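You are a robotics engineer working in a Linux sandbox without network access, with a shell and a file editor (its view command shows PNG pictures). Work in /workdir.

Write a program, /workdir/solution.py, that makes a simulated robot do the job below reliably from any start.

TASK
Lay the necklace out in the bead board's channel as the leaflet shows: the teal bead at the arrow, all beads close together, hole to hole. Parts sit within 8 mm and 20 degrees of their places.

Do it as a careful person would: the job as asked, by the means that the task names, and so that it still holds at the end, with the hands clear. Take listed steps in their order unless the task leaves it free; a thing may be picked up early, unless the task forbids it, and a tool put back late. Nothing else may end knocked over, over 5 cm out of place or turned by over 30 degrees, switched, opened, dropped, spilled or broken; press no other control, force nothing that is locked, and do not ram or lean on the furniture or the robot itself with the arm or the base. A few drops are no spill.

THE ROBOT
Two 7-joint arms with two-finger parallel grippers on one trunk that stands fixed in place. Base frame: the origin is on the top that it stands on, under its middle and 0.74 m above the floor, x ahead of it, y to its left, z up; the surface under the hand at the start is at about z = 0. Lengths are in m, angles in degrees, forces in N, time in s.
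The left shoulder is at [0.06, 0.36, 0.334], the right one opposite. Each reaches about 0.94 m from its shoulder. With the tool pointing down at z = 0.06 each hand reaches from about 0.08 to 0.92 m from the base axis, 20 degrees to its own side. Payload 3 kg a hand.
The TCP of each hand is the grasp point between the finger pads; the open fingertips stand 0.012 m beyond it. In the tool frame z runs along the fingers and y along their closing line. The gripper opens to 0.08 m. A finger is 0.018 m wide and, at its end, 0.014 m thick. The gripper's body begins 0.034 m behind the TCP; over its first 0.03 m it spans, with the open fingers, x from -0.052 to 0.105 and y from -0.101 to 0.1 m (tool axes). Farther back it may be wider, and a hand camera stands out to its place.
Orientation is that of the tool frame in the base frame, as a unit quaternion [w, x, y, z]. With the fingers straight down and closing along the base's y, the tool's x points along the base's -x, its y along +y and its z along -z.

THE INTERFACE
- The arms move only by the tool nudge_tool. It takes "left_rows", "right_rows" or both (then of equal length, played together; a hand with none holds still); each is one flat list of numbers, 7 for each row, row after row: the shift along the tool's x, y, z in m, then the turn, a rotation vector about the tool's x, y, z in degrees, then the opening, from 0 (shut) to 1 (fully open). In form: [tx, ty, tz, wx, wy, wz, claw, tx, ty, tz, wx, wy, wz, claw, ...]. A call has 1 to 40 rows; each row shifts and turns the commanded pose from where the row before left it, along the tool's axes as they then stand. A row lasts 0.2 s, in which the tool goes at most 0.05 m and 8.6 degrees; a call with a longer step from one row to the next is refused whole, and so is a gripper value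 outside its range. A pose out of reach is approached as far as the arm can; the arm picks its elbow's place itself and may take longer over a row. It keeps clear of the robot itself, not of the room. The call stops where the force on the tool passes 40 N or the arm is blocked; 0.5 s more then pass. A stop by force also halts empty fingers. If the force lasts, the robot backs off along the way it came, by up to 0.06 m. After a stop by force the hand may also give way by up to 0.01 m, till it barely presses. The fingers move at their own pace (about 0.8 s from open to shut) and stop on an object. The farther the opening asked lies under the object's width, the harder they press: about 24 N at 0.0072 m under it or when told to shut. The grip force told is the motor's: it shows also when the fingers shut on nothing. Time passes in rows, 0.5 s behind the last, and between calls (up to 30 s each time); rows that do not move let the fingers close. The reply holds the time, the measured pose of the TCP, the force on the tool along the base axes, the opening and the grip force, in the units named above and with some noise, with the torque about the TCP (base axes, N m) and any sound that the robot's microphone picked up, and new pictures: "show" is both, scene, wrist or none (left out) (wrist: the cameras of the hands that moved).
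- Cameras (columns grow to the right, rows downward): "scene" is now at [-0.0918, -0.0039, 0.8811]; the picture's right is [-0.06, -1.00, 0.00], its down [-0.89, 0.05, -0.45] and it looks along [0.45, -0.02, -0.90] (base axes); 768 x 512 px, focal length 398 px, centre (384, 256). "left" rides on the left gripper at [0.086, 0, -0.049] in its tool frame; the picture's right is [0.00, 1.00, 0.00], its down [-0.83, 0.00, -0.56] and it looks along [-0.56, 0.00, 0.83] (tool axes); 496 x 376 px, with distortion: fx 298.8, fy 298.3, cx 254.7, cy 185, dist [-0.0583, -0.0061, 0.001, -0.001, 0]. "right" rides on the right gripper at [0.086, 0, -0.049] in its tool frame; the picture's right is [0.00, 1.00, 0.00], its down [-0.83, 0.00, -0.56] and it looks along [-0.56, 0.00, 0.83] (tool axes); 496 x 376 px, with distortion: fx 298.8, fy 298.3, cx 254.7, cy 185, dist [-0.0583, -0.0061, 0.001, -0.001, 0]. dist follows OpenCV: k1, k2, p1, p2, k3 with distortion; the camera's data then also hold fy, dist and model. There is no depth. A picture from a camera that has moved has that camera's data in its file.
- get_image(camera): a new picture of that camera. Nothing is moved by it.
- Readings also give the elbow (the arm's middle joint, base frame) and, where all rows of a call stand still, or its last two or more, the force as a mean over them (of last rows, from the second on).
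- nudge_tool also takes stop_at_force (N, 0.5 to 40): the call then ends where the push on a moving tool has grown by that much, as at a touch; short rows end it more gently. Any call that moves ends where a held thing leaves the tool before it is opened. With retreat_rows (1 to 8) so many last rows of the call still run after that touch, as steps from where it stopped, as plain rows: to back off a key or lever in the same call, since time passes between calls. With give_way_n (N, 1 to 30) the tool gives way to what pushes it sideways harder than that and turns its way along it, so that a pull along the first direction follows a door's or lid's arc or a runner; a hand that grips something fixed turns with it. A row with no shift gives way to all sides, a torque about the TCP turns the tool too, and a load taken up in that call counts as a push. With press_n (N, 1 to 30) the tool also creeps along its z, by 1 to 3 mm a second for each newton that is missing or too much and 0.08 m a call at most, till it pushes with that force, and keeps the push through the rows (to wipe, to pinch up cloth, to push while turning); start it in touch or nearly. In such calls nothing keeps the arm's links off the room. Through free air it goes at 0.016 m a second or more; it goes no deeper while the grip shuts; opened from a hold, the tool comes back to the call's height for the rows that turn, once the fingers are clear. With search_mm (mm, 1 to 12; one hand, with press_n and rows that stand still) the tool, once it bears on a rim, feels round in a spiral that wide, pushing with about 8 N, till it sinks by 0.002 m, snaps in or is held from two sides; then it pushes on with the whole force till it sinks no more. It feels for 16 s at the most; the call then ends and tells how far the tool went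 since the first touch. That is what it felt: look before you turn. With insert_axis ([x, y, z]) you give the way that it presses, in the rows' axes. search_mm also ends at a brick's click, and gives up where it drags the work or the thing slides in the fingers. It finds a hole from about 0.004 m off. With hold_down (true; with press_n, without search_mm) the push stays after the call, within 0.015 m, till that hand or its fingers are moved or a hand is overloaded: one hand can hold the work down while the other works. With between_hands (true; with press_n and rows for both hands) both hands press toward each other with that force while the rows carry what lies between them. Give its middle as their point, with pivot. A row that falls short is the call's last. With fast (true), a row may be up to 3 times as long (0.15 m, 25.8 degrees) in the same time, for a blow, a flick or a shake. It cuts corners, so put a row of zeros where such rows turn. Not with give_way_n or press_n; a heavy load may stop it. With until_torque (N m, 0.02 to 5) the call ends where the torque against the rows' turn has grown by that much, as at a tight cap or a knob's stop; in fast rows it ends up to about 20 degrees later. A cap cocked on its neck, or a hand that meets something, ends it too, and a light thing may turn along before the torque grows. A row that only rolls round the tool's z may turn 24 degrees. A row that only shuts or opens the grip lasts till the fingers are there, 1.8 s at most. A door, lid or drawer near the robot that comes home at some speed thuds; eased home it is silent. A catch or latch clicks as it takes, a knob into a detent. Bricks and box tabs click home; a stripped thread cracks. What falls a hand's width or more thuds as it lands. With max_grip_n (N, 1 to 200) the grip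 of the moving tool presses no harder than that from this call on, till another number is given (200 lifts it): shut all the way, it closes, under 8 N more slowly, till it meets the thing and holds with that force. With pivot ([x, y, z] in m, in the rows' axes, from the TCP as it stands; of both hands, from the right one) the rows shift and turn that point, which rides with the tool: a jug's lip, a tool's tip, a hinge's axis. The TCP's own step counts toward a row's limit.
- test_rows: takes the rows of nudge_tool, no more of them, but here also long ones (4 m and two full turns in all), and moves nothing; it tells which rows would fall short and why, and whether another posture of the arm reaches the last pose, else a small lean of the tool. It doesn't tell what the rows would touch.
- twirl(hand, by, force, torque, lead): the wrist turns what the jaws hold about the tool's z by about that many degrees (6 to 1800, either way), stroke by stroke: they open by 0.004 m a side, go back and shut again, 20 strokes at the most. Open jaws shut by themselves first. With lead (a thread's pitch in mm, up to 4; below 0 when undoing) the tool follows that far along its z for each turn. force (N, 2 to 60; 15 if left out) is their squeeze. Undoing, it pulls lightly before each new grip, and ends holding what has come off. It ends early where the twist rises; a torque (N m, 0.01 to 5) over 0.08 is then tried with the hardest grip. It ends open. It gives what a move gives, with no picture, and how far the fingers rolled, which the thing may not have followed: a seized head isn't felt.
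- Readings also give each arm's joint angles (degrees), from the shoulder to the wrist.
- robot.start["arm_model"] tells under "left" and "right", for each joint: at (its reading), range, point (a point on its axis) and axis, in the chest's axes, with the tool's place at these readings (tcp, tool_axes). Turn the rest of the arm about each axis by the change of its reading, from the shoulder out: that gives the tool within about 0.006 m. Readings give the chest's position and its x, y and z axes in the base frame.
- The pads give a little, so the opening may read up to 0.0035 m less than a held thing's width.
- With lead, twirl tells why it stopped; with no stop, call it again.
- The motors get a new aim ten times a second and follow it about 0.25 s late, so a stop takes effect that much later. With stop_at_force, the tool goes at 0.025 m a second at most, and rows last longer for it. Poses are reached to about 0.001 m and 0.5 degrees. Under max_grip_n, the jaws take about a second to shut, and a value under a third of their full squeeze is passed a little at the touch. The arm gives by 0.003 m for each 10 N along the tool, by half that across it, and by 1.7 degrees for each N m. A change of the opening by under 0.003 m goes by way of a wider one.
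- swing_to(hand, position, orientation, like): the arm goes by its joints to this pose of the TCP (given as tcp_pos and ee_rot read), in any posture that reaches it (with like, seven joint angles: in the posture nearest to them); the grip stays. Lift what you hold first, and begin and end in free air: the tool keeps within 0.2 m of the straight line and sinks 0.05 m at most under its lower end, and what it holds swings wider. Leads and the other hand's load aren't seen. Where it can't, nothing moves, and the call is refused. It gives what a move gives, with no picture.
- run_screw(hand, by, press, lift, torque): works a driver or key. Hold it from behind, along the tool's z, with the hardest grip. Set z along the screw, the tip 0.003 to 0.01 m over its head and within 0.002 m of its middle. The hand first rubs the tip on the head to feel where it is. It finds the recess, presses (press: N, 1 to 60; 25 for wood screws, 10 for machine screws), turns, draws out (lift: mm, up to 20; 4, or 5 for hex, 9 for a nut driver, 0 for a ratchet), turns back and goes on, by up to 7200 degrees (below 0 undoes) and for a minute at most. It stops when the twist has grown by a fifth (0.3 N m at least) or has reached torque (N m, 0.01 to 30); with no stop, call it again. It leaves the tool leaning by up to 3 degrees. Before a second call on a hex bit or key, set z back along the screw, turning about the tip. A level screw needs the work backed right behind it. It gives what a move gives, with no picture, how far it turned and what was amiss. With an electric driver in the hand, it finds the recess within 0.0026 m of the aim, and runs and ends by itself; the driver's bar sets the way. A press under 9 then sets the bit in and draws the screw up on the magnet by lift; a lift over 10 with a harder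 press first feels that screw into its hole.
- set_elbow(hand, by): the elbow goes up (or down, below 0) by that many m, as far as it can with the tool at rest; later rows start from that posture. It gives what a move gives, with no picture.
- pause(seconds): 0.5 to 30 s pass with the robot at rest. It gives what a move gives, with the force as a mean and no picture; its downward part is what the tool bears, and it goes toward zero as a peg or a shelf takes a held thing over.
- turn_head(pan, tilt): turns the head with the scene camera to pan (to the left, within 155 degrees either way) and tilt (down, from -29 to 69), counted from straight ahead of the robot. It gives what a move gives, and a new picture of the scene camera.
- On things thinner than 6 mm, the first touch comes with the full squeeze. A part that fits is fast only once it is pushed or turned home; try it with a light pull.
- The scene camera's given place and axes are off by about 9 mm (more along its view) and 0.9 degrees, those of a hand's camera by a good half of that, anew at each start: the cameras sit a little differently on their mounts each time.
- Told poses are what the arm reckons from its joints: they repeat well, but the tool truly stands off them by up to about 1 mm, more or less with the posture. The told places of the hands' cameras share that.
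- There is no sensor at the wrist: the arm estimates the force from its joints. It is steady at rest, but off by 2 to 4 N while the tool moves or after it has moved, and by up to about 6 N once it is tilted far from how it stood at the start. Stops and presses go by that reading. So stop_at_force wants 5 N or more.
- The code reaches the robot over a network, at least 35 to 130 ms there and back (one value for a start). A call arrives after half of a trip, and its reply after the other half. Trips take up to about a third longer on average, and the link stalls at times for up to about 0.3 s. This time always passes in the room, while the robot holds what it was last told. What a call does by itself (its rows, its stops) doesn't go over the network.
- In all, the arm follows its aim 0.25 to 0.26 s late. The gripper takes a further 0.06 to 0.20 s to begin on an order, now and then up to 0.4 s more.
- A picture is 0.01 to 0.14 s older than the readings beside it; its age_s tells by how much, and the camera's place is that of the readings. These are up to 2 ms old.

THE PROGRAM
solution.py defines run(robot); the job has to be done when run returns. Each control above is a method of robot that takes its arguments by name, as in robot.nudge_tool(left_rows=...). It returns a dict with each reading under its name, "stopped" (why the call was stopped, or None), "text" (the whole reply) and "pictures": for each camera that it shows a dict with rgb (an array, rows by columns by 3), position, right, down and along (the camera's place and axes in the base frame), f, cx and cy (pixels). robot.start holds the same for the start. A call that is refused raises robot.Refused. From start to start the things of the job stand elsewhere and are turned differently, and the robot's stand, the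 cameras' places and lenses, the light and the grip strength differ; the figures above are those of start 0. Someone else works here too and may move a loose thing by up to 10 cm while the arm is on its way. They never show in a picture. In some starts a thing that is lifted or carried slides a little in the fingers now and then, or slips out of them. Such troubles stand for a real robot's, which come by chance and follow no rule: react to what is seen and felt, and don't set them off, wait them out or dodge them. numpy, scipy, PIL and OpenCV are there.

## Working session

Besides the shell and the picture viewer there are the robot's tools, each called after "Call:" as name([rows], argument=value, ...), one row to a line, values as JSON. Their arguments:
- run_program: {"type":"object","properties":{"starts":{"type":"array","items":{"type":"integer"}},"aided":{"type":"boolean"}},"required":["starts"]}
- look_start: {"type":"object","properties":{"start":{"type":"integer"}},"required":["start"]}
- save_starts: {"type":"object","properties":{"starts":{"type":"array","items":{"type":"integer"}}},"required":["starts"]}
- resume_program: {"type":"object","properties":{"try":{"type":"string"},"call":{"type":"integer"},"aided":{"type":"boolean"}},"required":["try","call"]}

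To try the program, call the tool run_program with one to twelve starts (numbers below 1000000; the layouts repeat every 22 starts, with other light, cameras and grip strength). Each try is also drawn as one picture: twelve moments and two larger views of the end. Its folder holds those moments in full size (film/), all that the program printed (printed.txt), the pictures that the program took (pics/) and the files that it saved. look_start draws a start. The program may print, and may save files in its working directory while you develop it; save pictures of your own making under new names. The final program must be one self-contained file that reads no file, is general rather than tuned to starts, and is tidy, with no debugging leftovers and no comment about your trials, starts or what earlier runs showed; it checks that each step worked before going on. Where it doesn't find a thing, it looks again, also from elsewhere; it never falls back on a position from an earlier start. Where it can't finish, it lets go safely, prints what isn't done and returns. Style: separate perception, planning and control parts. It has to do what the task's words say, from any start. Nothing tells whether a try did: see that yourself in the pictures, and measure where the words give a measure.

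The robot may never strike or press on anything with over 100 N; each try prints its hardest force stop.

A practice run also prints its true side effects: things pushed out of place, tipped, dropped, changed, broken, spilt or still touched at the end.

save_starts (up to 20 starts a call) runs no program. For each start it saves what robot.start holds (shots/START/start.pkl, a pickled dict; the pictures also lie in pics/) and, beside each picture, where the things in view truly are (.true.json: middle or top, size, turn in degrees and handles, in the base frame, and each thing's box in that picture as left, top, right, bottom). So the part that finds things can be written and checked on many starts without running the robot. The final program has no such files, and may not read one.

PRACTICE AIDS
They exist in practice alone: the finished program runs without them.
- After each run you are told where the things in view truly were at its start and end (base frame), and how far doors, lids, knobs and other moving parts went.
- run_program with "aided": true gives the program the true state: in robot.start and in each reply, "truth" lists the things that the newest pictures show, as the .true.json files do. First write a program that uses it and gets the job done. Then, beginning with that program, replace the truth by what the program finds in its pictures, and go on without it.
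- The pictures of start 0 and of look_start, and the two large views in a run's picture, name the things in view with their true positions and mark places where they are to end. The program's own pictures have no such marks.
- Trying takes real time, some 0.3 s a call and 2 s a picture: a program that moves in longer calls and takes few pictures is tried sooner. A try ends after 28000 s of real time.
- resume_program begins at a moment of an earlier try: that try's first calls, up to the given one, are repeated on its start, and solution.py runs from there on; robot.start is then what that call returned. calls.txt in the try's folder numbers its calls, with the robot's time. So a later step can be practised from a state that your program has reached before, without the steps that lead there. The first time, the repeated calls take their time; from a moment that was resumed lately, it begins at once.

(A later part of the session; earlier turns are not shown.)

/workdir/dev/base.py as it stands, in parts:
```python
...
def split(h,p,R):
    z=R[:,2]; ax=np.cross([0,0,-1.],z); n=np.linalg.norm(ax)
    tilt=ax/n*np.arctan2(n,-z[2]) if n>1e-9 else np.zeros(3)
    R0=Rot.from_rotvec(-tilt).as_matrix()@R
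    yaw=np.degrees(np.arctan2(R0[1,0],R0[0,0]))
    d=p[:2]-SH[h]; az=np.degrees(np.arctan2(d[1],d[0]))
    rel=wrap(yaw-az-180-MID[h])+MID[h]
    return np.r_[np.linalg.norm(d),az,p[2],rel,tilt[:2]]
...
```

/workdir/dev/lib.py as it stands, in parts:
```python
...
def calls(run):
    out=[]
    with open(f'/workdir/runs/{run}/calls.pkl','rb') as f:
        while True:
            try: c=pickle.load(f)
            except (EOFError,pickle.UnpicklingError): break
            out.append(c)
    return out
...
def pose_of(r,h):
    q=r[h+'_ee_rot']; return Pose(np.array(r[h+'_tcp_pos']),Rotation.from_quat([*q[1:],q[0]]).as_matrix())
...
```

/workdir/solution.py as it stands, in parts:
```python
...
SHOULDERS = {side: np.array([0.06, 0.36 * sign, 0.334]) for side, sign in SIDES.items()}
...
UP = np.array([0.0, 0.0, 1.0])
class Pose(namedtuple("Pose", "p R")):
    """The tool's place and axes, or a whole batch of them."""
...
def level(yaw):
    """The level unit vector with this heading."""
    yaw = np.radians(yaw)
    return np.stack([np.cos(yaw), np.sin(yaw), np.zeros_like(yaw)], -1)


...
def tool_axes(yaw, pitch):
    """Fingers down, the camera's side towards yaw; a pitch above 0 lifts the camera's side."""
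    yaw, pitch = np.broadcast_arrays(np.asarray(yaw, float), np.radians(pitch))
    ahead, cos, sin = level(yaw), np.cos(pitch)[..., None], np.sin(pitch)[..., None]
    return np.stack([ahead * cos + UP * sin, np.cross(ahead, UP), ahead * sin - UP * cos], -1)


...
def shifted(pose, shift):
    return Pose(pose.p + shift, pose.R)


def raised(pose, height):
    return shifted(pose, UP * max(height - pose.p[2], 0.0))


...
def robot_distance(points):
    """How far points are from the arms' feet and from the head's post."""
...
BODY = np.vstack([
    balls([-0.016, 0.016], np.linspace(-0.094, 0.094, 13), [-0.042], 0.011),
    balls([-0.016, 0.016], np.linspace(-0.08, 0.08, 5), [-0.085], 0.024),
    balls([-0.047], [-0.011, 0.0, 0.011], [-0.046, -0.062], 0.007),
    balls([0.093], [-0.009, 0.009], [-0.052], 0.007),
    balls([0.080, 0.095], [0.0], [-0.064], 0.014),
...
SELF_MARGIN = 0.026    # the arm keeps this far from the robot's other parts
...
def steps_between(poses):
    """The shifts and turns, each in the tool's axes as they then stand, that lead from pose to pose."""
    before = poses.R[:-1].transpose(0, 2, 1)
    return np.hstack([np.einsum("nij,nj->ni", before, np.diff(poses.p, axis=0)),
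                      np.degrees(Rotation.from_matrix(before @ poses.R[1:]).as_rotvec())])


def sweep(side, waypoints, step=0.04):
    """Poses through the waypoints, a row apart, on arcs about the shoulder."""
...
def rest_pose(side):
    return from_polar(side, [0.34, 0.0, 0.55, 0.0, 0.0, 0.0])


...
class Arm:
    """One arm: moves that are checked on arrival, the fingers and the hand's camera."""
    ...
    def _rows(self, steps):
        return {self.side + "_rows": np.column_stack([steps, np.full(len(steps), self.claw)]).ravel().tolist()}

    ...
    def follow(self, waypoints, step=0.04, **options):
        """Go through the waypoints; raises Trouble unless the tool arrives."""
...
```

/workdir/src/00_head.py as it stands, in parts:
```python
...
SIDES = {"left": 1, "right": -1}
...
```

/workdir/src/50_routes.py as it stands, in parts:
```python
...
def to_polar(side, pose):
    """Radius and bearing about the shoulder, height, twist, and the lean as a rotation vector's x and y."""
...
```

```bash
cd /workdir/dev && cat > e_joints.py <<'E'
from lib import *
for run in sys.argv[1:]:
    C=calls(run); last={}; print(run)
    for n,(name,kw,r) in enumerate(C):
        if not isinstance(r,dict) or 'left_tcp_pos' not in r: continue
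        for h in SIDES:
            J=np.array(r[h+'_joint angles']); bad=abs(J[2])>65 or abs(J[4])>110
            P=pose_of(r,h); s='%d %s %s %s J%s el%s'%(n,name,h[0],np.round(to_polar(h,P),2),J.round().astype(int),np.round(r[h+'_elbow'],2))
            if bad and not last.get(h,(0,''))[0]: print('   ',last[h][1]); print(' ->',s)
            last[h]=(bad,s)
E
python e_joints.py 016_start57 016_start45 016_start52 016_start60 016_start47 | sed 's/  */ /g' | cut -c1-170; grep -l set_elbow *.py ../src_015/* 2>/dev/null
```

```text
016_start57
 163 nudge_tool l [ 3.800e-01 -4.594e+01 8.000e-02 -8.914e+01 0.000e+00 0.000e+00] J[ -1 11 41 157 -27 16 -70] el[0.18 0.31 0.63]
 -> 166 nudge_tool l [ 3.500e-01 -5.657e+01 8.000e-02 -9.340e+01 -1.700e-01 1.000e-02] J[-24 14 70 163 -13 15 -91] el[0.18 0.33 0.63]
 210 nudge_tool r [ 0.48 63.82 0.08 -33.68 -0.09 -0.14] J[ 44 17 16 143 -39 15 66] el[ 0.17 -0.23 0.61]
 -> 213 nudge_tool r [4.7000e-01 6.5160e+01 9.0000e-02 1.1473e+02 3.2000e-01 1.5000e-01] J[-10 48 66 133 -39 45 -95] el[ 0.33 -0.33 0.52]
 263 nudge_tool r [ 0.34 0.08 0.55 0.03 -0. 0. ] J[ 48 -45 -28 120 -20 101 23] el[-0.02 -0.51 0.61]
 -> 266 nudge_tool r [ 4.8000e-01 6.4560e+01 8.0000e-02 1.2428e+02 0.0000e+00 -0.0000e+00] J[ 164 -70 -103 134 -84 67 -75] el[ 0.37 -0.37 0.43]
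 307 nudge_tool r [ 0.34 -0.08 0.55 0.2 0. -0.01] J[ 90 -69 -38 116 -41 120 51] el[ 0.11 -0.63 0.51]
 -> 310 nudge_tool r [ 3.900e-01 3.701e+01 7.000e-02 8.350e+00 -2.000e-02 1.800e-01] J[ 127 -79 -100 144 -84 82 44] el[ 0.31 -0.56 0.38]
 387 nudge_tool l [ 4.400e-01 -5.699e+01 7.000e-02 8.253e+01 2.000e-02 -0.000e+00] J[115 24 -50 146 44 25 52] el[0.04 0.17 0.6 ]
 -> 390 nudge_tool l [ 0.34 0.1 0.55 -0.1 -0. -0.01] J[ 130 46 -151 120 21 101 -25] el[-0.02 0.2 0.6 ]
 479 nudge_tool r [ 0.48 63.5 0.08 -48.4 -0.13 -0.11] J[ 28 21 32 140 -52 22 91] el[ 0.2 -0.24 0.6 ]
 -> 482 nudge_tool r [4.700e-01 6.612e+01 8.000e-02 9.900e+01 1.700e-01 3.000e-02] J[ -9 46 66 136 -55 40 -66] el[ 0.32 -0.32 0.53]
 549 nudge_tool r [ 0.48 63.56 0.08 -33.42 -0.1 -0.15] J[ 12 26 45 139 -64 25 83] el[ 0.23 -0.26 0.59]
 -> 552 nudge_tool r [4.7000e-01 6.4840e+01 8.0000e-02 1.1505e+02 3.2000e-01 1.4000e-01] J[-16 64 72 131 -56 56 -85] el[ 0.37 -0.37 0.45]
 616 nudge_tool r [ 0.34 0.08 0.55 0.14 -0. 0. ] J[ 64 -52 -34 119 -28 106 33] el[ 0.01 -0.57 0.58]
 -> 618 nudge_tool r [ 0.39 44.86 0.07 0.16 -0. 0. ] J[ 157 -23 -123 153 -56 24 39] el[ 0.24 -0.36 0.61]
 621 nudge_tool r [ 0.34 0.07 0.55 -0.18 -0. -0. ] J[ 66 -53 -35 119 -29 106 34] el[ 0.02 -0.57 0.58]
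 -> 623 nudge_tool r [ 3.700e-01 4.533e+01 7.000e-02 7.472e+01 3.400e-01 -9.000e-02] J[ 120 -68 -109 155 -84 45 -35] el[ 0.28 -0.58 0.43]
 626 nudge_tool r [ 0.34 0.1 0.55 0.13 0. -0.01] J[ 65 -53 -35 119 -28 106 34] el[ 0.01 -0.57 0.58]
 -> 629 nudge_tool r [ 0.36 44.67 0.07 47.76 -0. -0. ] J[ 138 -38 -109 154 -75 37 3] el[ 0.27 -0.45 0.57]
 646 nudge_tool r [ 0.23 -15.1 0.26 15.22 -0.15 0.57] J[ 54 -58 -60 154 -34 102 29] el[-0.03 -0.6 0.54]
 -> 649 nudge_tool r [ 0.42 0.04 0.3 -0.04 -0. 0.6 ] J[100 -36 -88 117 -24 100 26] el[ 0.17 -0.53 0.59]
 672 nudge_tool r [ 0.34 0.1 0.55 -0.44 0. 0. ] J[ 79 -60 -38 117 -35 113 43] el[ 0.06 -0.61 0.55]
 -> 674 nudge_tool r [ 0.39 44.99 0.07 0.19 0. 0. ] J[ 136 -53 -106 150 -82 51 52] el[ 0.31 -0.49 0.51]
 677 nudge_tool r [ 0.34 0.17 0.55 0.18 -0. 0. ] J[ 78 -60 -38 117 -35 112 42] el[ 0.06 -0.61 0.55]
 -> 679 nudge_tool r [ 3.700e-01 4.534e+01 7.000e-02 7.445e+01 3.400e-01 -9.000e-02] J[ 116 -81 -107 155 -90 57 -34] el[ 0.27 -0.61 0.36]
 682 nudge_tool r [ 0.34 0.08 0.55 -0.2 -0. -0. ] J[ 73 -57 -37 118 -32 109 39] el[ 0.04 -0.59 0.56]
 -> 685 nudge_tool r [ 0.37 44.73 0.07 58.02 0. -0. ] J[ 130 -59 -103 154 -86 57 -4] el[ 0.3 -0.52 0.48]
 702 nudge_tool r [ 0.23 -14.73 0.26 14.49 -0.15 0.57] J[ 59 -66 -64 153 -37 108 36] el[-0.02 -0.63 0.5 ]
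 -> 705 nudge_tool r [ 0.42 0.13 0.3 -0.37 -0. 0.59] J[101 -49 -84 116 -32 106 35] el[ 0.19 -0.57 0.55]
 728 nudge_tool r [ 0.34 0. 0.55 0.23 -0. 0.01] J[ 86 -65 -38 116 -39 117 48] el[ 0.09 -0.62 0.53]
 -> 730 nudge_tool r [ 0.39 44.77 0.07 0.26 0. -0. ] J[ 132 -68 -103 150 -89 65 54] el[ 0.32 -0.53 0.44]
 733 nudge_tool r [ 0.34 0.07 0.55 0.28 -0. 0. ] J[ 86 -65 -38 116 -38 117 47] el[ 0.09 -0.62 0.53]
 -> 735 nudge_tool r [ 3.700e-01 4.509e+01 7.000e-02 7.454e+01 3.400e-01 -9.000e-02] J[ 115 -82 -107 154 -91 59 -34] el[ 0.27 -0.61 0.35]
 738 nudge_tool r [ 0.34 0.02 0.55 -0.25 -0. -0. ] J[ 74 -57 -37 118 -32 110 40] el[ 0.04 -0.6 0.56]
 -> 741 nudge_tool r [ 0.37 44.86 0.07 48.06 0. -0. ] J[ 131 -58 -104 153 -86 56 6] el[ 0.3 -0.52 0.49]
 753 nudge_tool r [ 0.34 0.02 0.55 -0.13 0. 0. ] J[ 85 -64 -38 117 -38 116 47] el[ 0.09 -0.62 0.53]
 -> 755 nudge_tool r [ 4.700e-01 6.821e+01 8.000e-02 8.165e+01 1.700e-01 -2.000e-02] J[ 159 -84 -100 136 -87 70 -36] el[ 0.38 -0.4 0.35]
 796 nudge_tool l [ 4.100e-01 -6.787e+01 7.000e-02 6.787e+01 2.000e-02 -1.000e-02] J[129 19 -52 152 42 20 39] el[0.02 0.2 0.62]
 -> 799 nudge_tool l [ 0.34 0.39 0.55 -0.39 -0. 0. ] J[ 129 46 -151 120 21 102 -26] el[-0.02 0.2 0.6 ]
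016_start45
 121 nudge_tool r [ 0.67 67.16 0.07 26.24 0. 0. ] J[ 35 50 37 96 -39 48 -4] el[ 0.27 -0.16 0.48]
 -> 123 nudge_tool r [ 4.9000e-01 7.2200e+01 8.0000e-02 1.8374e+02 -0.0000e+00 3.0000e-02] J[ 2 47 65 133 -65 48 -141] el[ 0.31 -0.27 0.52]
 126 nudge_tool r [ 4.9000e-01 7.2210e+01 4.0000e-02 1.8414e+02 -0.0000e+00 3.0000e-02] J[ 7 51 60 131 -71 46 -138] el[ 0.32 -0.26 0.5 ]
 -> 127 nudge_tool r [ 4.9000e-01 7.2190e+01 8.0000e-02 1.8416e+02 -0.0000e+00 3.0000e-02] J[ 2 47 66 133 -65 48 -141] el[ 0.31 -0.28 0.52]
 190 nudge_tool r [ 0.52 59.85 0.08 -30.19 -0.09 -0.15] J[ 12 29 43 134 -60 26 75] el[ 0.25 -0.26 0.58]
 -> 193 nudge_tool r [5.1000e-01 6.0710e+01 8.0000e-02 1.1917e+02 3.1000e-01 1.7000e-01] J[-15 64 71 124 -54 59 -90] el[ 0.37 -0.36 0.45]
 232 nudge_tool l [ 3.9000e-01 -6.2760e+01 7.0000e-02 -1.5494e+02 1.0000e-02 -4.0000e-02] J[ -2 18 54 154 -51 20 -118] el[0.21 0.3 0.62]
 -> 235 nudge_tool l [ 0.34 0.1 0.55 0.01 -0.01 0. ] J[-130 46 151 120 -21 101 25] el[-0.02 0.52 0.61]
 301 nudge_tool r [ 8.300e-01 7.153e+01 1.000e-01 -1.168e+01 -7.000e-02 -3.400e-01] J[ 48 71 44 59 -59 48 36] el[ 0.23 -0.09 0.38]
 -> 304 nudge_tool r [ 0.34 -0.02 0.55 0.02 -0. -0.01] J[-113 54 145 119 -29 107 35] el[ 0.02 -0.58 0.58]
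 406 nudge_tool r [ 0.34 -0.05 0.55 0.28 0. -0. ] J[-44 -43 26 120 18 100 -21] el[-0.03 -0.22 0.62]
 -> 408 nudge_tool r [ 0.51 59.55 0.08 -44.67 -0.12 -0.13] J[-50 -47 118 133 66 34 4] el[-0.05 -0.12 0.52]
 449 nudge_tool l [ 0.37 -48.23 0.08 -32.03 0.05 0.08] J[-13 13 55 156 -35 25 -6] el[0.19 0.32 0.63]
 -> 451 nudge_tool l [ 3.7000e-01 -4.8450e+01 8.0000e-02 -1.1662e+02 -3.1000e-01 1.6000e-01] J[-43 43 72 151 -45 40 -94] el[0.28 0.46 0.55]
 457 nudge_tool l [ 0.38 -46.81 0.08 46.81 0.13 -0.11] J[ -5 11 43 157 -62 16 98] el[0.18 0.31 0.63]
 -> 461 nudge_tool l [ 3.7000e-01 -4.8170e+01 8.0000e-02 -1.2599e+02 0.0000e+00 0.0000e+00] J[-36 31 71 154 -66 33 -80] el[0.26 0.41 0.59]
 464 nudge_tool l [ 3.7000e-01 -4.8150e+01 4.0000e-02 -1.2601e+02 -1.0000e-02 -0.0000e+00] J[-26 36 58 151 -77 31 -73] el[0.29 0.39 0.56]
 -> 465 nudge_tool l [ 3.7000e-01 -4.8160e+01 8.0000e-02 -1.2599e+02 -1.0000e-02 0.0000e+00] J[-36 31 70 154 -66 32 -81] el[0.26 0.41 0.59]
 471 nudge_tool l [ 4.500e-01 -5.393e+01 7.000e-02 -1.224e+02 -0.000e+00 1.000e-02] J[-18 39 64 141 -63 39 -79] el[0.3 0.36 0.56]
 -> 474 nudge_tool l [ 0.34 0.13 0.55 -0.13 -0.01 0. ] J[-128 47 150 120 -22 102 26] el[-0.02 0.53 0.6 ]
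 494 nudge_tool r [5.8000e-01 6.4190e+01 7.0000e-02 1.1962e+02 2.0000e-01 1.2000e-01] J[ 10 52 55 111 -40 51 -99] el[ 0.32 -0.25 0.49]
 -> 497 nudge_tool r [ 0.34 -0.12 0.55 -0.23 0. 0. ] J[-130 46 151 120 -21 101 25] el[-0.02 -0.52 0.61]
016_start52
 78 nudge_tool r [ 0.57 68.5 0.07 19.69 0.12 -0.33] J[ 42 31 20 132 -24 1 -6] el[ 0.21 -0.18 0.57]
 -> 80 nudge_tool r [3.0000e-01 6.4390e+01 8.0000e-02 1.0278e+02 3.4000e-01 8.0000e-02] J[-40 34 77 166 -42 26 -88] el[ 0.26 -0.42 0.59]
 83 nudge_tool r [3.0000e-01 6.4200e+01 4.0000e-02 1.0344e+02 3.4000e-01 8.0000e-02] J[-23 34 58 163 -49 19 -85] el[ 0.28 -0.38 0.57]
 -> 84 nudge_tool r [3.000e-01 6.424e+01 8.000e-02 1.034e+02 3.400e-01 8.000e-02] J[-41 34 77 166 -42 26 -88] el[ 0.26 -0.42 0.59]
 101 nudge_tool r [ 0.58 63.45 0.07 26.63 0.07 -0.15] J[ 31 33 29 125 -30 19 -8] el[ 0.24 -0.21 0.56]
 -> 103 nudge_tool r [3.2000e-01 5.9530e+01 8.0000e-02 1.2564e+02 1.3000e-01 9.0000e-02] J[ -35 22 78 164 -42 24 -102] el[ 0.22 -0.37 0.62]
 106 nudge_tool r [3.2000e-01 5.9500e+01 4.0000e-02 1.2624e+02 1.2000e-01 9.0000e-02] J[-12 24 52 161 -54 18 -93] el[ 0.25 -0.33 0.6 ]
 -> 107 nudge_tool r [3.2000e-01 5.9480e+01 8.0000e-02 1.2627e+02 1.2000e-01 9.0000e-02] J[ -34 20 78 165 -40 23 -103] el[ 0.21 -0.36 0.62]
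 151 nudge_tool r [ 6.600e-01 7.147e+01 7.000e-02 1.464e+01 2.000e-02 -8.000e-02] J[ 44 44 29 104 -32 35 5] el[ 0.23 -0.14 0.51]
 -> 153 nudge_tool r [3.3000e-01 5.7260e+01 8.0000e-02 1.4385e+02 5.0000e-02 7.0000e-02] J[ -30 19 74 162 -45 23 -114] el[ 0.21 -0.35 0.63]
 156 nudge_tool r [3.3000e-01 5.7070e+01 4.0000e-02 1.4357e+02 5.0000e-02 6.0000e-02] J[ -10 24 50 158 -61 19 -102] el[ 0.25 -0.33 0.6 ]
 -> 157 nudge_tool r [3.3000e-01 5.7160e+01 8.0000e-02 1.4348e+02 5.0000e-02 6.0000e-02] J[ -30 18 74 163 -44 22 -114] el[ 0.2 -0.35 0.63]
 161 swing_to l [ 0.34 -0.17 0.55 0.4 -0. -0. ] J[-35 -41 21 120 14 98 -16] el[-0.04 0.25 0.62]
 -> 163 nudge_tool l [ 5.700e-01 -8.138e+01 6.000e-02 6.470e+00 1.000e-02 -1.700e-01] J[-60 -36 145 124 50 22 -28] el[-0.02 0.13 0.55]
 249 nudge_tool r [ 0.34 -0.07 0.55 0.07 -0. 0. ] J[-47 -44 28 120 19 101 -23] el[-0.03 -0.21 0.61]
 -> 251 nudge_tool r [ 7.000e-01 6.778e+01 7.000e-02 7.130e+00 2.000e-02 -1.700e-01] J[-78 -52 141 97 50 39 -37] el[ 0.05 -0.07 0.48]
 270 nudge_tool r [3.8000e-01 6.7360e+01 8.0000e-02 1.1253e+02 0.0000e+00 0.0000e+00] J[ -5 21 62 154 -52 24 -76] el[ 0.22 -0.3 0.61]
 -> 272 nudge_tool r [3.8000e-01 6.7860e+01 8.0000e-02 1.1238e+02 3.2000e-01 1.3000e-01] J[-20 38 70 151 -37 35 -96] el[ 0.29 -0.36 0.56]
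 336 nudge_tool r [ 0.4 67.86 0.08 32.12 0. 0. ] J[ 21 14 41 154 -29 18 -11] el[ 0.17 -0.26 0.63]
 -> 338 nudge_tool r [4.000e-01 6.813e+01 8.000e-02 9.694e+01 3.500e-01 3.000e-02] J[-17 36 67 151 -34 27 -84] el[ 0.28 -0.35 0.57]
 406 nudge_tool l [ 0.4 -66.71 0.08 51.94 0.13 -0.1 ] J[ 43 9 18 155 -48 13 93] el[0.14 0.25 0.63]
 -> 409 nudge_tool l [ 3.9000e-01 -6.8770e+01 8.0000e-02 -1.1123e+02 -3.2000e-01 1.3000e-01] J[-19 41 70 149 -41 37 -92] el[0.3 0.36 0.55]
 474 nudge_tool r [4.1000e-01 7.9620e+01 8.0000e-02 1.6786e+02 1.0000e-02 5.0000e-02] J[ 6 31 64 147 -56 35 -129] el[ 0.25 -0.26 0.58]
 -> 477 nudge_tool r [ 0.34 -0.07 0.55 0.07 -0. 0. ] J[-129 45 150 120 -21 101 25] el[-0.02 -0.52 0.61]
 517 nudge_tool l [ 3.9000e-01 -6.7890e+01 8.0000e-02 -1.1211e+02 -1.0000e-02 0.0000e+00] J[ -4 23 61 152 -53 25 -75] el[0.23 0.3 0.61]
 -> 519 nudge_tool l [ 0.34 0.03 0.55 0.08 0. -0. ] J[-129 46 150 120 -22 102 26] el[-0.02 0.52 0.6 ]
 522 nudge_tool r [ 0.39 65.79 0.08 -50.68 -0.14 -0.11] J[ 6 15 51 154 -66 20 104] el[ 0.18 -0.28 0.63]
 -> 525 nudge_tool r [3.8000e-01 6.7530e+01 8.0000e-02 1.1259e+02 3.2000e-01 1.3000e-01] J[-28 60 75 148 -61 51 -80] el[ 0.35 -0.42 0.48]
 548 nudge_tool r [ 7.200e-01 5.128e+01 6.000e-02 -6.621e+01 -3.100e-01 -1.400e-01] J[ 91 62 -45 89 31 39 58] el[ 0.11 -0.05 0.43]
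 -> 551 nudge_tool r [ 0.34 0.08 0.55 -0.08 0. -0. ] J[ 130 46 -151 120 21 101 -24] el[-0.02 -0.2 0.61]
 609 nudge_tool r [3.600e-01 8.183e+01 8.000e-02 9.794e+01 1.700e-01 3.000e-02] J[ 10 14 63 160 -11 17 -97] el[ 0.16 -0.27 0.63]
 -> 612 nudge_tool r [3.4000e-01 8.0610e+01 8.0000e-02 1.1427e+02 1.6000e-01 7.0000e-02] J[ -3 13 73 163 -14 19 -111] el[ 0.16 -0.29 0.64]
 616 swing_to l [ 0.34 -0.05 0.55 0.05 -0. 0. ] J[-18 -37 12 120 7 96 -8] el[-0.06 0.3 0.64]
 -> 618 nudge_tool l [ 4.100e-01 -7.669e+01 8.000e-02 9.162e+01 0.000e+00 -0.000e+00] J[-32 -26 119 150 55 28 53] el[-0.05 0.21 0.6 ]
016_start60
 118 nudge_tool r [ 5.800e-01 6.321e+01 7.000e-02 2.784e+01 4.000e-02 -7.000e-02] J[ 26 36 34 122 -36 28 -5] el[ 0.25 -0.21 0.55]
 -> 120 nudge_tool r [ 4.200e-01 6.803e+01 8.000e-02 1.825e+02 -1.000e-02 8.000e-02] J[ -9 37 68 145 -60 42 -141] el[ 0.28 -0.32 0.57]
 123 nudge_tool r [ 4.2000e-01 6.7880e+01 4.0000e-02 1.8264e+02 -1.0000e-02 8.0000e-02] J[ -1 41 58 142 -67 40 -137] el[ 0.3 -0.3 0.54]
 -> 124 nudge_tool r [ 4.2000e-01 6.7860e+01 8.0000e-02 1.8267e+02 -1.0000e-02 8.0000e-02] J[ -8 37 68 145 -60 42 -141] el[ 0.28 -0.32 0.57]
 167 nudge_tool r [4.4000e-01 6.7740e+01 8.0000e-02 1.6755e+02 0.0000e+00 0.0000e+00] J[ -2 31 61 144 -57 33 -128] el[ 0.26 -0.29 0.58]
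 -> 170 nudge_tool r [ 0.34 0.17 0.55 -0.05 0. 0. ] J[-128 46 150 119 -22 101 25] el[-0.02 -0.52 0.61]
 393 nudge_tool l [ 4.200e-01 -6.100e+00 6.000e-02 -7.083e+01 0.000e+00 0.000e+00] J[-38 20 36 150 -41 18 -41] el[0.22 0.43 0.61]
 -> 395 nudge_tool l [ 3.7000e-01 -4.9030e+01 7.0000e-02 -1.3177e+02 -1.0000e-02 0.0000e+00] J[-29 24 65 156 -59 26 -91] el[0.24 0.37 0.61]
 399 nudge_tool l [ 3.70e-01 -4.88e+01 7.00e-02 -1.32e+02 -1.00e-02 0.00e+00] J[-29 24 65 155 -58 25 -92] el[0.24 0.37 0.61]
 -> 402 nudge_tool l [ 0.34 -0.15 0.55 -0.08 -0. -0. ] J[-129 46 150 119 -21 101 25] el[-0.02 0.52 0.61]
 487 nudge_tool l [ 4.0000e-01 -4.4340e+01 7.0000e-02 -1.3624e+02 1.0000e-02 -1.0000e-02] J[ -16 19 51 152 -46 21 -103] el[0.22 0.34 0.62]
 -> 490 nudge_tool l [ 0.34 0.03 0.55 -0.15 -0. 0. ] J[-131 45 151 120 -20 101 24] el[-0.02 0.52 0.61]
 504 nudge_tool r [ 0.47 8.41 0.06 15.15 0.02 -0.08] J[-30 25 32 141 -42 16 15] el[ 0.25 -0.42 0.59]
 -> 506 nudge_tool r [4.0000e-01 4.1400e+01 7.0000e-02 1.1773e+02 6.0000e-02 4.0000e-02] J[-36 33 66 149 -57 32 -80] el[ 0.26 -0.42 0.58]
 509 nudge_tool r [4.0000e-01 4.1470e+01 4.0000e-02 1.1708e+02 6.0000e-02 3.0000e-02] J[-28 37 55 146 -66 30 -73] el[ 0.3 -0.41 0.56]
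 -> 510 nudge_tool r [4.0000e-01 4.1510e+01 8.0000e-02 1.1704e+02 6.0000e-02 3.0000e-02] J[-36 32 66 149 -57 32 -79] el[ 0.26 -0.42 0.58]
 585 nudge_tool l [ 0.23 14.76 0.26 -14.64 0.15 0.58] J[-60 -44 50 156 16 89 -34] el[0.02 0.17 0.6 ]
 -> 588 nudge_tool l [ 0.42 0. 0.3 -0.12 0. 0.59] J[-101 -14 97 118 9 94 -10] el[0.16 0.29 0.64]
016_start47
 124 nudge_tool r [ 4.6000e-01 6.3260e+01 7.0000e-02 1.1066e+02 -1.0000e-02 -0.0000e+00] J[ -5 37 61 139 -60 37 -69] el[ 0.29 -0.31 0.56]
 -> 127 nudge_tool r [ 0.34 -0.24 0.55 0.12 0. -0. ] J[-126 48 149 120 -23 102 27] el[-0.01 -0.54 0.6 ]
 147 nudge_tool l [ 3.600e-01 -6.794e+01 7.000e-02 -6.709e+01 -8.000e-02 -4.000e-02] J[ -6 15 60 162 -42 12 -41] el[0.19 0.3 0.63]
 -> 150 nudge_tool l [ 0.34 -0.12 0.55 0.46 -0. 0. ] J[-124 48 148 119 -23 103 28] el[-0.01 0.54 0.6 ]
 298 nudge_tool r [ 0.39 58.87 0.08 -44.1 -0.12 -0.12] J[ 16 10 35 156 -60 14 93] el[ 0.17 -0.28 0.63]
 -> 301 nudge_tool r [3.8000e-01 6.0790e+01 8.0000e-02 1.1945e+02 3.0000e-01 1.7000e-01] J[-32 53 74 148 -54 48 -90] el[ 0.33 -0.43 0.51]
 360 nudge_tool l [ 4.3000e-01 -7.4850e+01 7.0000e-02 -1.8354e+02 0.0000e+00 -0.0000e+00] J[ 1 36 64 145 -64 36 -139] el[0.27 0.28 0.57]
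 -> 363 nudge_tool l [ 0.34 0.12 0.55 -0. -0.01 -0. ] J[-131 46 151 120 -20 101 24] el[-0.03 0.52 0.61]
 383 nudge_tool r [ 4.400e-01 5.017e+01 7.000e-02 6.175e+01 -2.000e-02 1.000e-02] J[-13 28 56 145 -53 30 -24] el[ 0.26 -0.34 0.59]
 -> 386 nudge_tool r [ 0.34 0.25 0.55 -0.02 -0. -0. ] J[-123 48 148 119 -24 103 28] el[-0.01 -0.54 0.6 ]
 406 nudge_tool l [ 4.5000e-01 -7.5140e+01 8.0000e-02 -1.8277e+02 -0.0000e+00 1.0000e-02] J[ 8 34 60 141 -57 35 -143] el[0.26 0.26 0.57]
 -> 409 nudge_tool l [ 0.34 0.2 0.55 -0.2 -0. -0. ] J[-128 46 150 120 -22 101 25] el[-0.02 0.53 0.6 ]
 507 nudge_tool r [ 0.42 46.76 0.08 73.29 0.34 -0.1 ] J[-38 40 64 151 -52 20 -49] el[ 0.29 -0.44 0.55]
 -> 510 nudge_tool r [ 0.34 0.07 0.55 -0.18 -0. -0.01] J[-129 46 151 120 -21 101 25] el[-0.02 -0.52 0.61]
 524 nudge_tool l [ 7.200e-01 -5.769e+01 6.000e-02 -8.776e+01 -0.000e+00 -0.000e+00] J[ 24 64 47 80 -51 58 -64] el[0.32 0.18 0.42]
 -> 526 nudge_tool l [ 4.9000e-01 -7.5310e+01 7.0000e-02 -1.8267e+02 0.0000e+00 -1.0000e-02] J[ 3 52 68 133 -72 50 -136] el[0.32 0.27 0.5 ]
 529 nudge_tool l [ 4.9000e-01 -7.5360e+01 3.0000e-02 -1.8262e+02 0.0000e+00 -1.0000e-02] J[ 7 54 61 131 -77 47 -134] el[0.33 0.25 0.48]
 -> 530 nudge_tool l [ 4.9000e-01 -7.5370e+01 7.0000e-02 -1.8254e+02 0.0000e+00 -1.0000e-02] J[ 3 51 67 133 -71 49 -136] el[0.32 0.27 0.51]
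 600 nudge_tool r [3.700e-01 7.418e+01 8.000e-02 9.095e+01 1.800e-01 0.000e+00] J[ 4 13 62 161 -4 15 -95] el[ 0.16 -0.28 0.63]
 -> 603 nudge_tool r [3.4000e-01 7.3710e+01 8.0000e-02 1.0641e+02 1.7000e-01 5.0000e-02] J[ -7 12 72 164 -7 16 -108] el[ 0.16 -0.29 0.64]
 607 swing_to l [ 0.34 0.15 0.55 -0.27 -0. -0. ] J[-53 -47 30 120 22 102 -26] el[-0.02 0.19 0.6 ]
 -> 609 nudge_tool l [ 4.300e-01 -7.767e+01 8.000e-02 -8.751e+01 0.000e+00 -1.000e-02] J[ -40 -25 126 147 49 26 -122] el[-0.03 0.2 0.6 ]
 612 nudge_tool l [ 0.34 -0.2 0.55 0.55 0. 0. ] J[-51 -46 30 119 21 102 -24] el[-0.02 0.2 0.6 ]
 -> 614 nudge_tool l [ 4.500e-01 -7.781e+01 7.000e-02 -8.738e+01 0.000e+00 0.000e+00] J[ -46 -25 130 143 46 27 -120] el[-0.02 0.18 0.6 ]
 617 nudge_tool l [ 0.34 -0.2 0.55 0.2 0. 0. ] J[-49 -46 29 120 20 101 -24] el[-0.02 0.2 0.61]
 -> 619 nudge_tool l [ 4.700e-01 -7.760e+01 7.000e-02 -7.227e+01 0.000e+00 0.000e+00] J[ -48 -28 132 139 46 29 -104] el[-0.03 0.17 0.59]
 622 nudge_tool l [ 0.34 -0.07 0.55 0.18 0.01 0. ] J[-49 -45 29 120 20 101 -24] el[-0.02 0.2 0.61]
 -> 624 nudge_tool l [ 4.900e-01 -7.788e+01 7.000e-02 -8.731e+01 -0.000e+00 -0.000e+00] J[ -55 -27 137 137 40 29 -116] el[-0.01 0.17 0.59]
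```

```bash
cd /workdir && cat src/*.py > /tmp/base.py && cat /tmp/base.py - > solution.py <<'E'
def run(robot):
    arm = Arm(robot, "right"); arm.claw = 0.0
    def show(r): print(np.round(r["right_joint angles"]), r["right_elbow"], r["right_tcp_pos"], r["time"], r["stopped"], r["text"][-150:].replace("\n", "/"))
    show(robot.start)
    show(robot.set_elbow(hand="right", by=0.3))
    show(robot.set_elbow(hand="right", by=0.3))
    arm.readings = robot.pause(seconds=0.5); arm.aim = arm.pose
    arm.follow([raised(arm.aim, 0.2), rest_pose("right")]); show(arm.readings)
    show(robot.set_elbow(hand="right", by=0.3))
    show(robot.set_elbow(hand="right", by=0.3))
    print(robot.start["arm_model"]["right"] if "arm_model" in robot.start else None)
E
```

```text
(no output)
```

Call:
resume_program(try="016_start53", call=144)

```text
start 53: the program ran to its end; ended at 193 s after 6 calls; force stops 0; side effects: none; picture: runs/017_start53/film.png
truly, at the start (base frame, m): bead board middle [0.259, -0.067, 0.01], turned -86.0 degrees; large teal barrel bead middle [0.316, 0.147, 0.026], turned 76.0 degrees; gold melon bead middle [0.378, 0.17, 0.019], turned -90.0 degrees; gold melon bead middle [0.378, 0.114, 0.019], turned -90.0 degrees; red barrel bead middle [0.315, 0.229, 0.024], turned -33.0 degrees; red barrel bead middle [0.13, -0.269, 0.012], turned -112.0 degrees; white melon bead middle [0.42, -0.213, 0.011], turned -146.0 degrees; white melon bead middle [0.364, -0.373, 0.021], turned -28.0 degrees; blue barrel bead middle [0.393, -0.455, 0.021], turned -105.0 degrees; blue barrel bead middle [0.378, 0.226, 0.021], turned -90.0 degrees; orange faceted bead middle [0.467, 0.154, 0.01], turned 104.0 degrees; orange faceted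 bead middle [0.404, 0.319, 0.01], turned -25.0 degrees; green barrel bead middle [0.427, 0.268, 0.019], turned -90.0 degrees; green barrel bead middle [0.111, -0.197, 0.01], turned 117.0 degrees; purple faceted bead middle [0.321, -0.51, 0.009], turned -46.0 degrees; purple faceted bead middle [0.207, 0.238, 0.009], turned -115.0 degrees
truly, at the end (base frame, m): bead board middle [0.259, -0.067, 0.01], turned -86.0 degrees; white melon bead middle [0.42, -0.213, 0.011], turned -146.0 degrees; white melon bead middle [0.364, -0.373, 0.021], turned -28.0 degrees; blue barrel bead middle [0.393, -0.455, 0.021], turned -105.0 degrees; orange faceted bead middle [0.467, 0.154, 0.01], turned 104.0 degrees; green barrel bead middle [0.427, 0.268, 0.019], turned -90.0 degrees; purple faceted bead middle [0.321, -0.51, 0.009], turned -46.0 degrees; black barrel bead middle [0.385, -0.293, 0.018], turned -105.0 degrees; black barrel bead middle [0.333, -0.294, 0.018], turned -105.0 degrees; pink barrel bead middle [0.411, -0.388, 0.017], turned -105.0 degrees; pink barrel bead middle [0.427, 0.198, 0.017], turned -90.0 degrees
[ 11.  11.  30. 167.  -2.  59.   7.] [0.182, -0.2949, 0.63] [0.1371, -0.2647, 0.0645] 184.4 None 40.0]/chest position: [-0.0002, -0.0001, 0.3341]/chest axes: [[1.0, 0.0001, 0.0], [-0.0001, 1.0, 0.0], [0.0, 0.0, 1.0]]/head pan, tilt: [149.9, -25.1]
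[ 11.  11.  30. 167.  -2.  59.   7.] [0.182, -0.2949, 0.63] [0.1371, -0.2647, 0.0646] 185.3 None m can: row 1/chest position: [-0.0002, -0.0001, 0.3341]/chest axes: [[1.0, 0.0, 0.0], [0.0, 1.0, 0.0], [0.0, 0.0, 1.0]]/head pan, tilt: [149.9, -25.1]
[ 11.  11.  30. 167.  -2.  59.   7.] [0.182, -0.2949, 0.63] [0.1371, -0.2647, 0.0646] 186.2 None m can: row 1/chest position: [-0.0002, -0.0001, 0.3341]/chest axes: [[1.0, 0.0, 0.0], [0.0, 1.0, 0.0], [0.0, 0.0, 1.0]]/head pan, tilt: [149.9, -25.1]
[ -7. -36.   5. 121.   3.  96.  -4.] [-0.0589, -0.3383, 0.637] [0.4011, -0.3595, 0.5489] 191.4 None 0.0, -320.0]/chest position: [-0.0002, -0.0001, 0.3341]/chest axes: [[1.0, 0.0, 0.0], [0.0, 1.0, 0.0], [0.0, 0.0, 1.0]]/head pan, tilt: [149.9, -25.1]
[ -7. -36.   5. 121.   3.  96.  -4.] [-0.0589, -0.3383, 0.637] [0.4011, -0.3595, 0.5489] 192.3 None m can: row 1/chest position: [-0.0002, -0.0001, 0.3341]/chest axes: [[1.0, 0.0, 0.0], [0.0, 1.0, 0.0], [0.0, 0.0, 1.0]]/head pan, tilt: [149.9, -25.1]
[ -7. -36.   5. 121.   3.  96.  -4.] [-0.0589, -0.3383, 0.637] [0.4011, -0.3595, 0.5489] 193.1 None m can: row 1/chest position: [-0.0002, -0.0001, 0.3341]/chest axes: [[1.0, 0.0, 0.0], [0.0, 1.0, 0.0], [0.0, 0.0, 1.0]]/head pan, tilt: [149.9, -25.1]
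{'at': [-3.64, -15.68, 0.07, 137.11, 0.03, 58.53, -3.47], 'range': [[-164.0, 164.0], [-99.0, 99.0], [-164.0, 164.0], [6.0, 174.0], [-164.0, 164.0], [-33.0, 179.0], [-209.0, 119.0]], 'point': [[0.06, -0.36, 0.0], [0.06, -0.36, 0.0], [-0.0252, -0.3546, 0.3043], [0.0541, -0.3595, 0.3266], [0.424, -0.3826, 0.1967], [0.424, -0.3826, 0.1967], [0.5119, -0.3881, 0.0898]], 'axis': [[0.0, 0.0, 1.0], [0.0635, 0.998, 0.0], [-0.2697, 0.0171, 0.9628], [0.0623, 0.9981, -0.0003], [0.8516, -0.0533, -0.5215], [0.0625, 0.998, 0.0001], [0.0006, 0.0, -1.0]], 'slides': [False, False, False, False, False, False, False], 'tcp': [0.512, -0.3881, -0.0102], 'tool_axes': [[-1.0, 0.0021, -0.0006], [0.0021, 1.0, 0.0001], [0.0006, 0.0, -1.0]]}
```

```bash
cd /workdir && cat /tmp/base.py - > solution.py <<'E'
def run(robot):
    arm = Arm(robot, "right"); arm.claw = 0.0
    def show(r): print(np.round(r["right_joint angles"]), r["right_elbow"], r["right_tcp_pos"], r["right_opening"], r["time"], r["stopped"], [l for l in r["text"].split("\n") if "elbow" in l and "_elbow" not in l or "can" in l])
    def rest():
        arm.readings = robot.pause(seconds=0.5); arm.aim = arm.pose
        arm.follow([raised(arm.aim, 0.2), rest_pose("right")]); show(arm.readings)
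    show(robot.start)
    home = arm.pose
    rest()
    for k in range(3): show(robot.set_elbow(hand="right", by=0.3))
    arm.follow([raised(home, 0.2), home]); show(arm.readings)
    for k in range(2): show(robot.set_elbow(hand="right", by=-0.1))
    for k in range(2): show(robot.set_elbow(hand="right", by=0.3))
E
```

```text
(no output)
```

Call:
resume_program(try="016_start57", call=310)

```text
start 57: the program ran to its end; ended at 472 s after 10 calls; force stops 0; side effects: none; picture: runs/018_start57/film.png
truly, at the start (base frame, m): bead board middle [0.274, 0.069, 0.01], turned 90.0 degrees; large teal barrel bead middle [0.242, 0.32, 0.024], turned -93.0 degrees; gold melon bead middle [0.294, 0.359, 0.019], turned -93.0 degrees; gold melon bead middle [0.31, 0.26, 0.01], turned -43.0 degrees; red barrel bead middle [0.246, 0.39, 0.022], turned -93.0 degrees; red barrel bead middle [0.077, -0.205, 0.012], turned 22.0 degrees; white melon bead middle [0.369, -0.128, 0.021], turned 46.0 degrees; white melon bead middle [0.321, -0.228, 0.021], turned -36.0 degrees; blue barrel bead middle [0.418, -0.268, 0.011], turned 34.0 degrees; blue barrel bead middle [0.298, 0.415, 0.021], turned -93.0 degrees; orange faceted bead middle [0.457, 0.197, 0.01], turned 136.0 degrees; orange faceted bead middle [0.301, 0.471, 0.019], turned -93.0 degrees; green barrel bead middle [0.512, 0.419, 0.01], turned -142.0 degrees; green barrel bead middle [0.197, -0.16, 0.01], turned -100.0 degrees; purple faceted bead middle [0.32, -0.269, 0.018], turned -90.0 degrees; purple faceted bead middle [0.25, 0.46, 0.018], turned -93.0 degrees
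truly, at the end (base frame, m): bead board middle [0.274, 0.069, 0.01], turned 90.0 degrees; gold melon bead middle [0.343, 0.044, 0.027], turned -107.0 degrees; red barrel bead middle [0.334, 0.024, 0.03], turned -120.0 degrees; white melon bead middle [0.369, -0.128, 0.021], turned 46.0 degrees; orange faceted bead middle [0.457, 0.197, 0.01], turned 136.0 degrees; green barrel bead middle [0.512, 0.419, 0.01], turned -142.0 degrees; black barrel bead middle [0.32, -0.101, 0.018], turned -90.0 degrees; black barrel bead middle [0.27, -0.09, 0.019], turned 14.0 degrees; pink barrel bead middle [0.37, -0.185, 0.017], turned -90.0 degrees; pink barrel bead middle [0.393, 0.326, 0.008], turned 44.0 degrees; grooved sorting board middle [0.32, -0.185, 0.006], turned -90.0 degrees; leaflet middle [0.614, 0.132, 0.133], turned -89.0 degrees
[ 127.  -79. -100.  144.  -84.   82.   44.] [0.3142, -0.5601, 0.382] [0.3699, -0.1265, 0.0678] 0.0328 451.8 None []
[ 93. -70. -37. 116. -42. 122.  53.] [0.1229, -0.6322, 0.5031] [0.3991, -0.3604, 0.5495] 0.0 456.7 None []
[ 27. -39. -17. 121. -11.  97.  12.] [-0.053, -0.443, 0.6289] [0.3993, -0.3601, 0.5495] 0.0 458.9 None ['right hand out of reach, approached as far as the arm can: row 1']
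[ 16. -38. -10. 121.  -6.  96.   7.] [-0.0598, -0.409, 0.6339] [0.3993, -0.3603, 0.5494] 0.0 460.0 None ['right hand out of reach, approached as far as the arm can: row 1']
[ 16. -38. -10. 121.  -6.  96.   7.] [-0.0598, -0.409, 0.6339] [0.3993, -0.3603, 0.5495] 0.0 460.9 None ['right hand out of reach, approached as far as the arm can: row 1']
[ 33.  11.   3. 151.  -5.  28.  -4.] [0.1768, -0.2768, 0.6278] [0.3699, -0.1271, 0.0671] 0.0 464.7 None []
[119.  46. -72. 146.  63.  52. -51.] [0.0081, -0.107, 0.5341] [0.37, -0.1267, 0.0675] 0.0 467.4 None []
[122.  53. -74. 145.  68.  57. -53.] [-0.0119, -0.0929, 0.507] [0.37, -0.1271, 0.0674] 0.0 468.4 None ['right hand out of reach, approached as far as the arm can: row 1']
[ 85.  16. -43. 151.  21.  29. -23.] [0.1289, -0.22, 0.6209] [0.3695, -0.1275, 0.0671] 0.0 470.2 None ['right hand out of reach, approached as far as the arm can: row 1']
[ 61.  12. -22. 151.   7.  28. -13.] [0.155, -0.2509, 0.627] [0.3695, -0.1273, 0.0671] 0.0 471.6 None ['right hand out of reach, approached as far as the arm can: row 1']
```

```bash
cd /workdir && cat /tmp/base.py - > solution.py <<'E'
import re, pickle
def run(robot):
    arm = Arm(robot, "right"); arm.claw = 0.45
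    S = SHOULDERS["right"] * [1, 1, 0]; out = []
    arm.follow([shifted(arm.aim, np.array([0.05, 0.06, 0.03]))])
    def P(r, b, z, dy, p): return Pose(S + level(b) * r + UP * z, tool_axes(b + 180 + dy, p))
    def model(b, z, dy, p):
        rs = np.arange(0.09, 0.24, 0.0005); R = tool_axes(b + 180 + dy, p)
        pts = (BODY[:, :3] @ R.T)[None] + (S + UP * z + level(b) * rs[:, None])[:, None]
        ok = (robot_distance(pts) - BODY[:, 3] - SELF_MARGIN).min(1) > 0
        return rs[ok.argmax()]
    for b in (50.0, 5.0):
      for p, dys in ((59, (0, 15, -15, 30, -30)), (53, (0, 15, -15, 30, -30)), (45, (0, 20, -20))):
        for dy in dys:
            line = []
            for z in (0.02, 0.035, 0.05, 0.065, 0.08):
                m = model(b, z, dy, p)
                path = sweep("right", [arm.aim, P(m + 0.03, b, z, dy, p)])
                tail = [P(m + 0.015 - 0.002 * k, b, z, dy, p) for k in range(14)]
                path = Pose(np.vstack([path.p, [t.p for t in tail]]), np.concatenate([path.R, [t.R for t in tail]]))
                n = len(path.p) - 1
                t = robot.test_rows(**arm._rows(steps_between(path)))["text"]
                f = re.search(r"\(row (\d+): ([^;]*);", t)
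                if f: line.append("%d%s" % (15 - 2 * (int(f.group(1)) - (n - 13)) + 1, "" if "body" in f.group(2) else "?")) 
                else: line.append("ok")
            print(b, p, dy, "model %.4f" % m, *line)
E
```

```text
(no output)
```

Call:
resume_program(try="016_start53", call=144)

```text
start 53: the program ran to its end; ended at 193 s after 131 calls; force stops 0; side effects: none; picture: runs/019_start53/film.png
truly, at the start (base frame, m): bead board middle [0.259, -0.067, 0.01], turned -86.0 degrees; large teal barrel bead middle [0.316, 0.147, 0.026], turned 76.0 degrees; gold melon bead middle [0.378, 0.17, 0.019], turned -90.0 degrees; gold melon bead middle [0.378, 0.114, 0.019], turned -90.0 degrees; red barrel bead middle [0.315, 0.229, 0.024], turned -33.0 degrees; red barrel bead middle [0.13, -0.269, 0.012], turned -112.0 degrees; white melon bead middle [0.42, -0.213, 0.011], turned -146.0 degrees; white melon bead middle [0.364, -0.373, 0.021], turned -28.0 degrees; blue barrel bead middle [0.393, -0.455, 0.021], turned -105.0 degrees; blue barrel bead middle [0.378, 0.226, 0.021], turned -90.0 degrees; orange faceted bead middle [0.467, 0.154, 0.01], turned 104.0 degrees; orange faceted bead middle [0.404, 0.319, 0.01], turned -25.0 degrees; green barrel bead middle [0.427, 0.268, 0.019], turned -90.0 degrees; green barrel bead middle [0.111, -0.197, 0.01], turned 117.0 degrees; purple faceted bead middle [0.321, -0.51, 0.009], turned -46.0 degrees; purple faceted bead middle [0.207, 0.238, 0.009], turned -115.0 degrees
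truly, at the end (base frame, m): bead board middle [0.259, -0.067, 0.01], turned -86.0 degrees; red barrel bead middle [0.315, 0.229, 0.024], turned -34.0 degrees; red barrel bead middle [0.13, -0.269, 0.012], turned -112.0 degrees; blue barrel bead middle [0.377, 0.226, 0.021], turned -90.0 degrees; orange faceted bead middle [0.467, 0.154, 0.01], turned 104.0 degrees; orange faceted bead middle [0.404, 0.319, 0.01], turned -25.0 degrees; green barrel bead middle [0.427, 0.268, 0.019], turned -90.0 degrees; green barrel bead middle [0.111, -0.197, 0.01], turned 117.0 degrees; pink barrel bead middle [0.427, 0.198, 0.017], turned -90.0 degrees; grooved sorting board middle [0.363, -0.375, 0.006], turned -105.0 degrees; leaflet middle [0.602, -0.102, 0.133], turned -96.0 degrees
50.0 59 0 model 0.1100 ok ok ok ok ok
50.0 59 15 model 0.1125 ok ok ok ok ok
50.0 59 -15 model 0.1125 ok ok ok ok ok
50.0 59 30 model 0.1145 ok ok ok ok ok
50.0 59 -30 model 0.1145 ok ok ok ok ok
50.0 53 0 model 0.1215 ok ok ok ok ok
50.0 53 15 model 0.1235 ok ok ok ok ok
50.0 53 -15 model 0.1235 ok ok ok ok ok
50.0 53 30 model 0.1245 ok ok ok ok ok
50.0 53 -30 model 0.1245 ok ok ok ok ok
50.0 45 0 model 0.1360 ok ok ok ok ok
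50.0 45 20 model 0.1375 ok ok ok ok ok
50.0 45 -20 model 0.1375 ok ok ok ok ok
5.0 59 0 model 0.1100 ok ok ok ok ok
5.0 59 15 model 0.1125 ok ok ok ok ok
5.0 59 -15 model 0.1125 ok ok ok ok ok
5.0 59 30 model 0.1145 ok ok ok ok ok
5.0 59 -30 model 0.1145 ok ok ok ok ok
5.0 53 0 model 0.1215 ok ok ok ok ok
5.0 53 15 model 0.1235 ok ok ok ok ok
5.0 53 -15 model 0.1235 ok ok ok ok ok
5.0 53 30 model 0.1245 ok ok ok ok ok
5.0 53 -30 model 0.1245 ok ok ok ok ok
5.0 45 0 model 0.1360 ok ok ok ok ok
5.0 45 20 model 0.1375 ok ok ok ok ok
5.0 45 -20 model 0.1375 ok ok ok ok ok
```

```bash
cd /workdir && cat /tmp/base.py - > solution.py <<'E'
import re, pickle
def run(robot):
    arm = Arm(robot, "right"); arm.claw = 0.45
    S = SHOULDERS["right"] * [1, 1, 0]; out = []
    arm.follow([shifted(arm.aim, np.array([0.05, 0.06, 0.03]))])
    def P(r, b, z, dy, p): return Pose(S + level(b) * r + UP * z, tool_axes(b + 180 + dy, p))
    def model(b, z, dy, p):
        rs = np.arange(0.09, 0.24, 0.0005); R = tool_axes(b + 180 + dy, p)
        pts = (BODY[:, :3] @ R.T)[None] + (S + UP * z + level(b) * rs[:, None])[:, None]
        ok = (robot_distance(pts) - BODY[:, 3] - SELF_MARGIN).min(1) > 0
        return rs[ok.argmax()]
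    for b in (50.0, 5.0):
      for p, dys in ((59, (0, 15, -15, 30, -30)), (53, (0, -15)), (45, (0,))):
        for dy in dys:
            line = []
            for z in (0.02, 0.035, 0.05, 0.065, 0.08):
                m = model(b, z, dy, p)
                path = sweep("right", [arm.aim, P(m + 0.03, b, z, dy, p)])
                tail = [P(m + d, b, z, dy, p) for d in (0.01, -0.03)]
                path = Pose(np.vstack([path.p, [t.p for t in tail]]), np.concatenate([path.R, [t.R for t in tail]]))
                n = len(path.p) - 1
                t = robot.test_rows(**arm._rows(steps_between(path)))["text"]
                f = re.search(r"\(row (\d+): ([^;]*); short by ([\d.]+) m and ([\d.]+)", t)
                if f: line.append("%s%d/%s%s" % ("" if int(f.group(1)) == n else "early", round(float(f.group(3)) * 1000 - 30), f.group(4), "" if "body" in f.group(2) else "?")) 
                else: line.append(t[:30])
            print(b, p, dy, "model %.4f" % m, *line)
E
```

```text
(no output)
```

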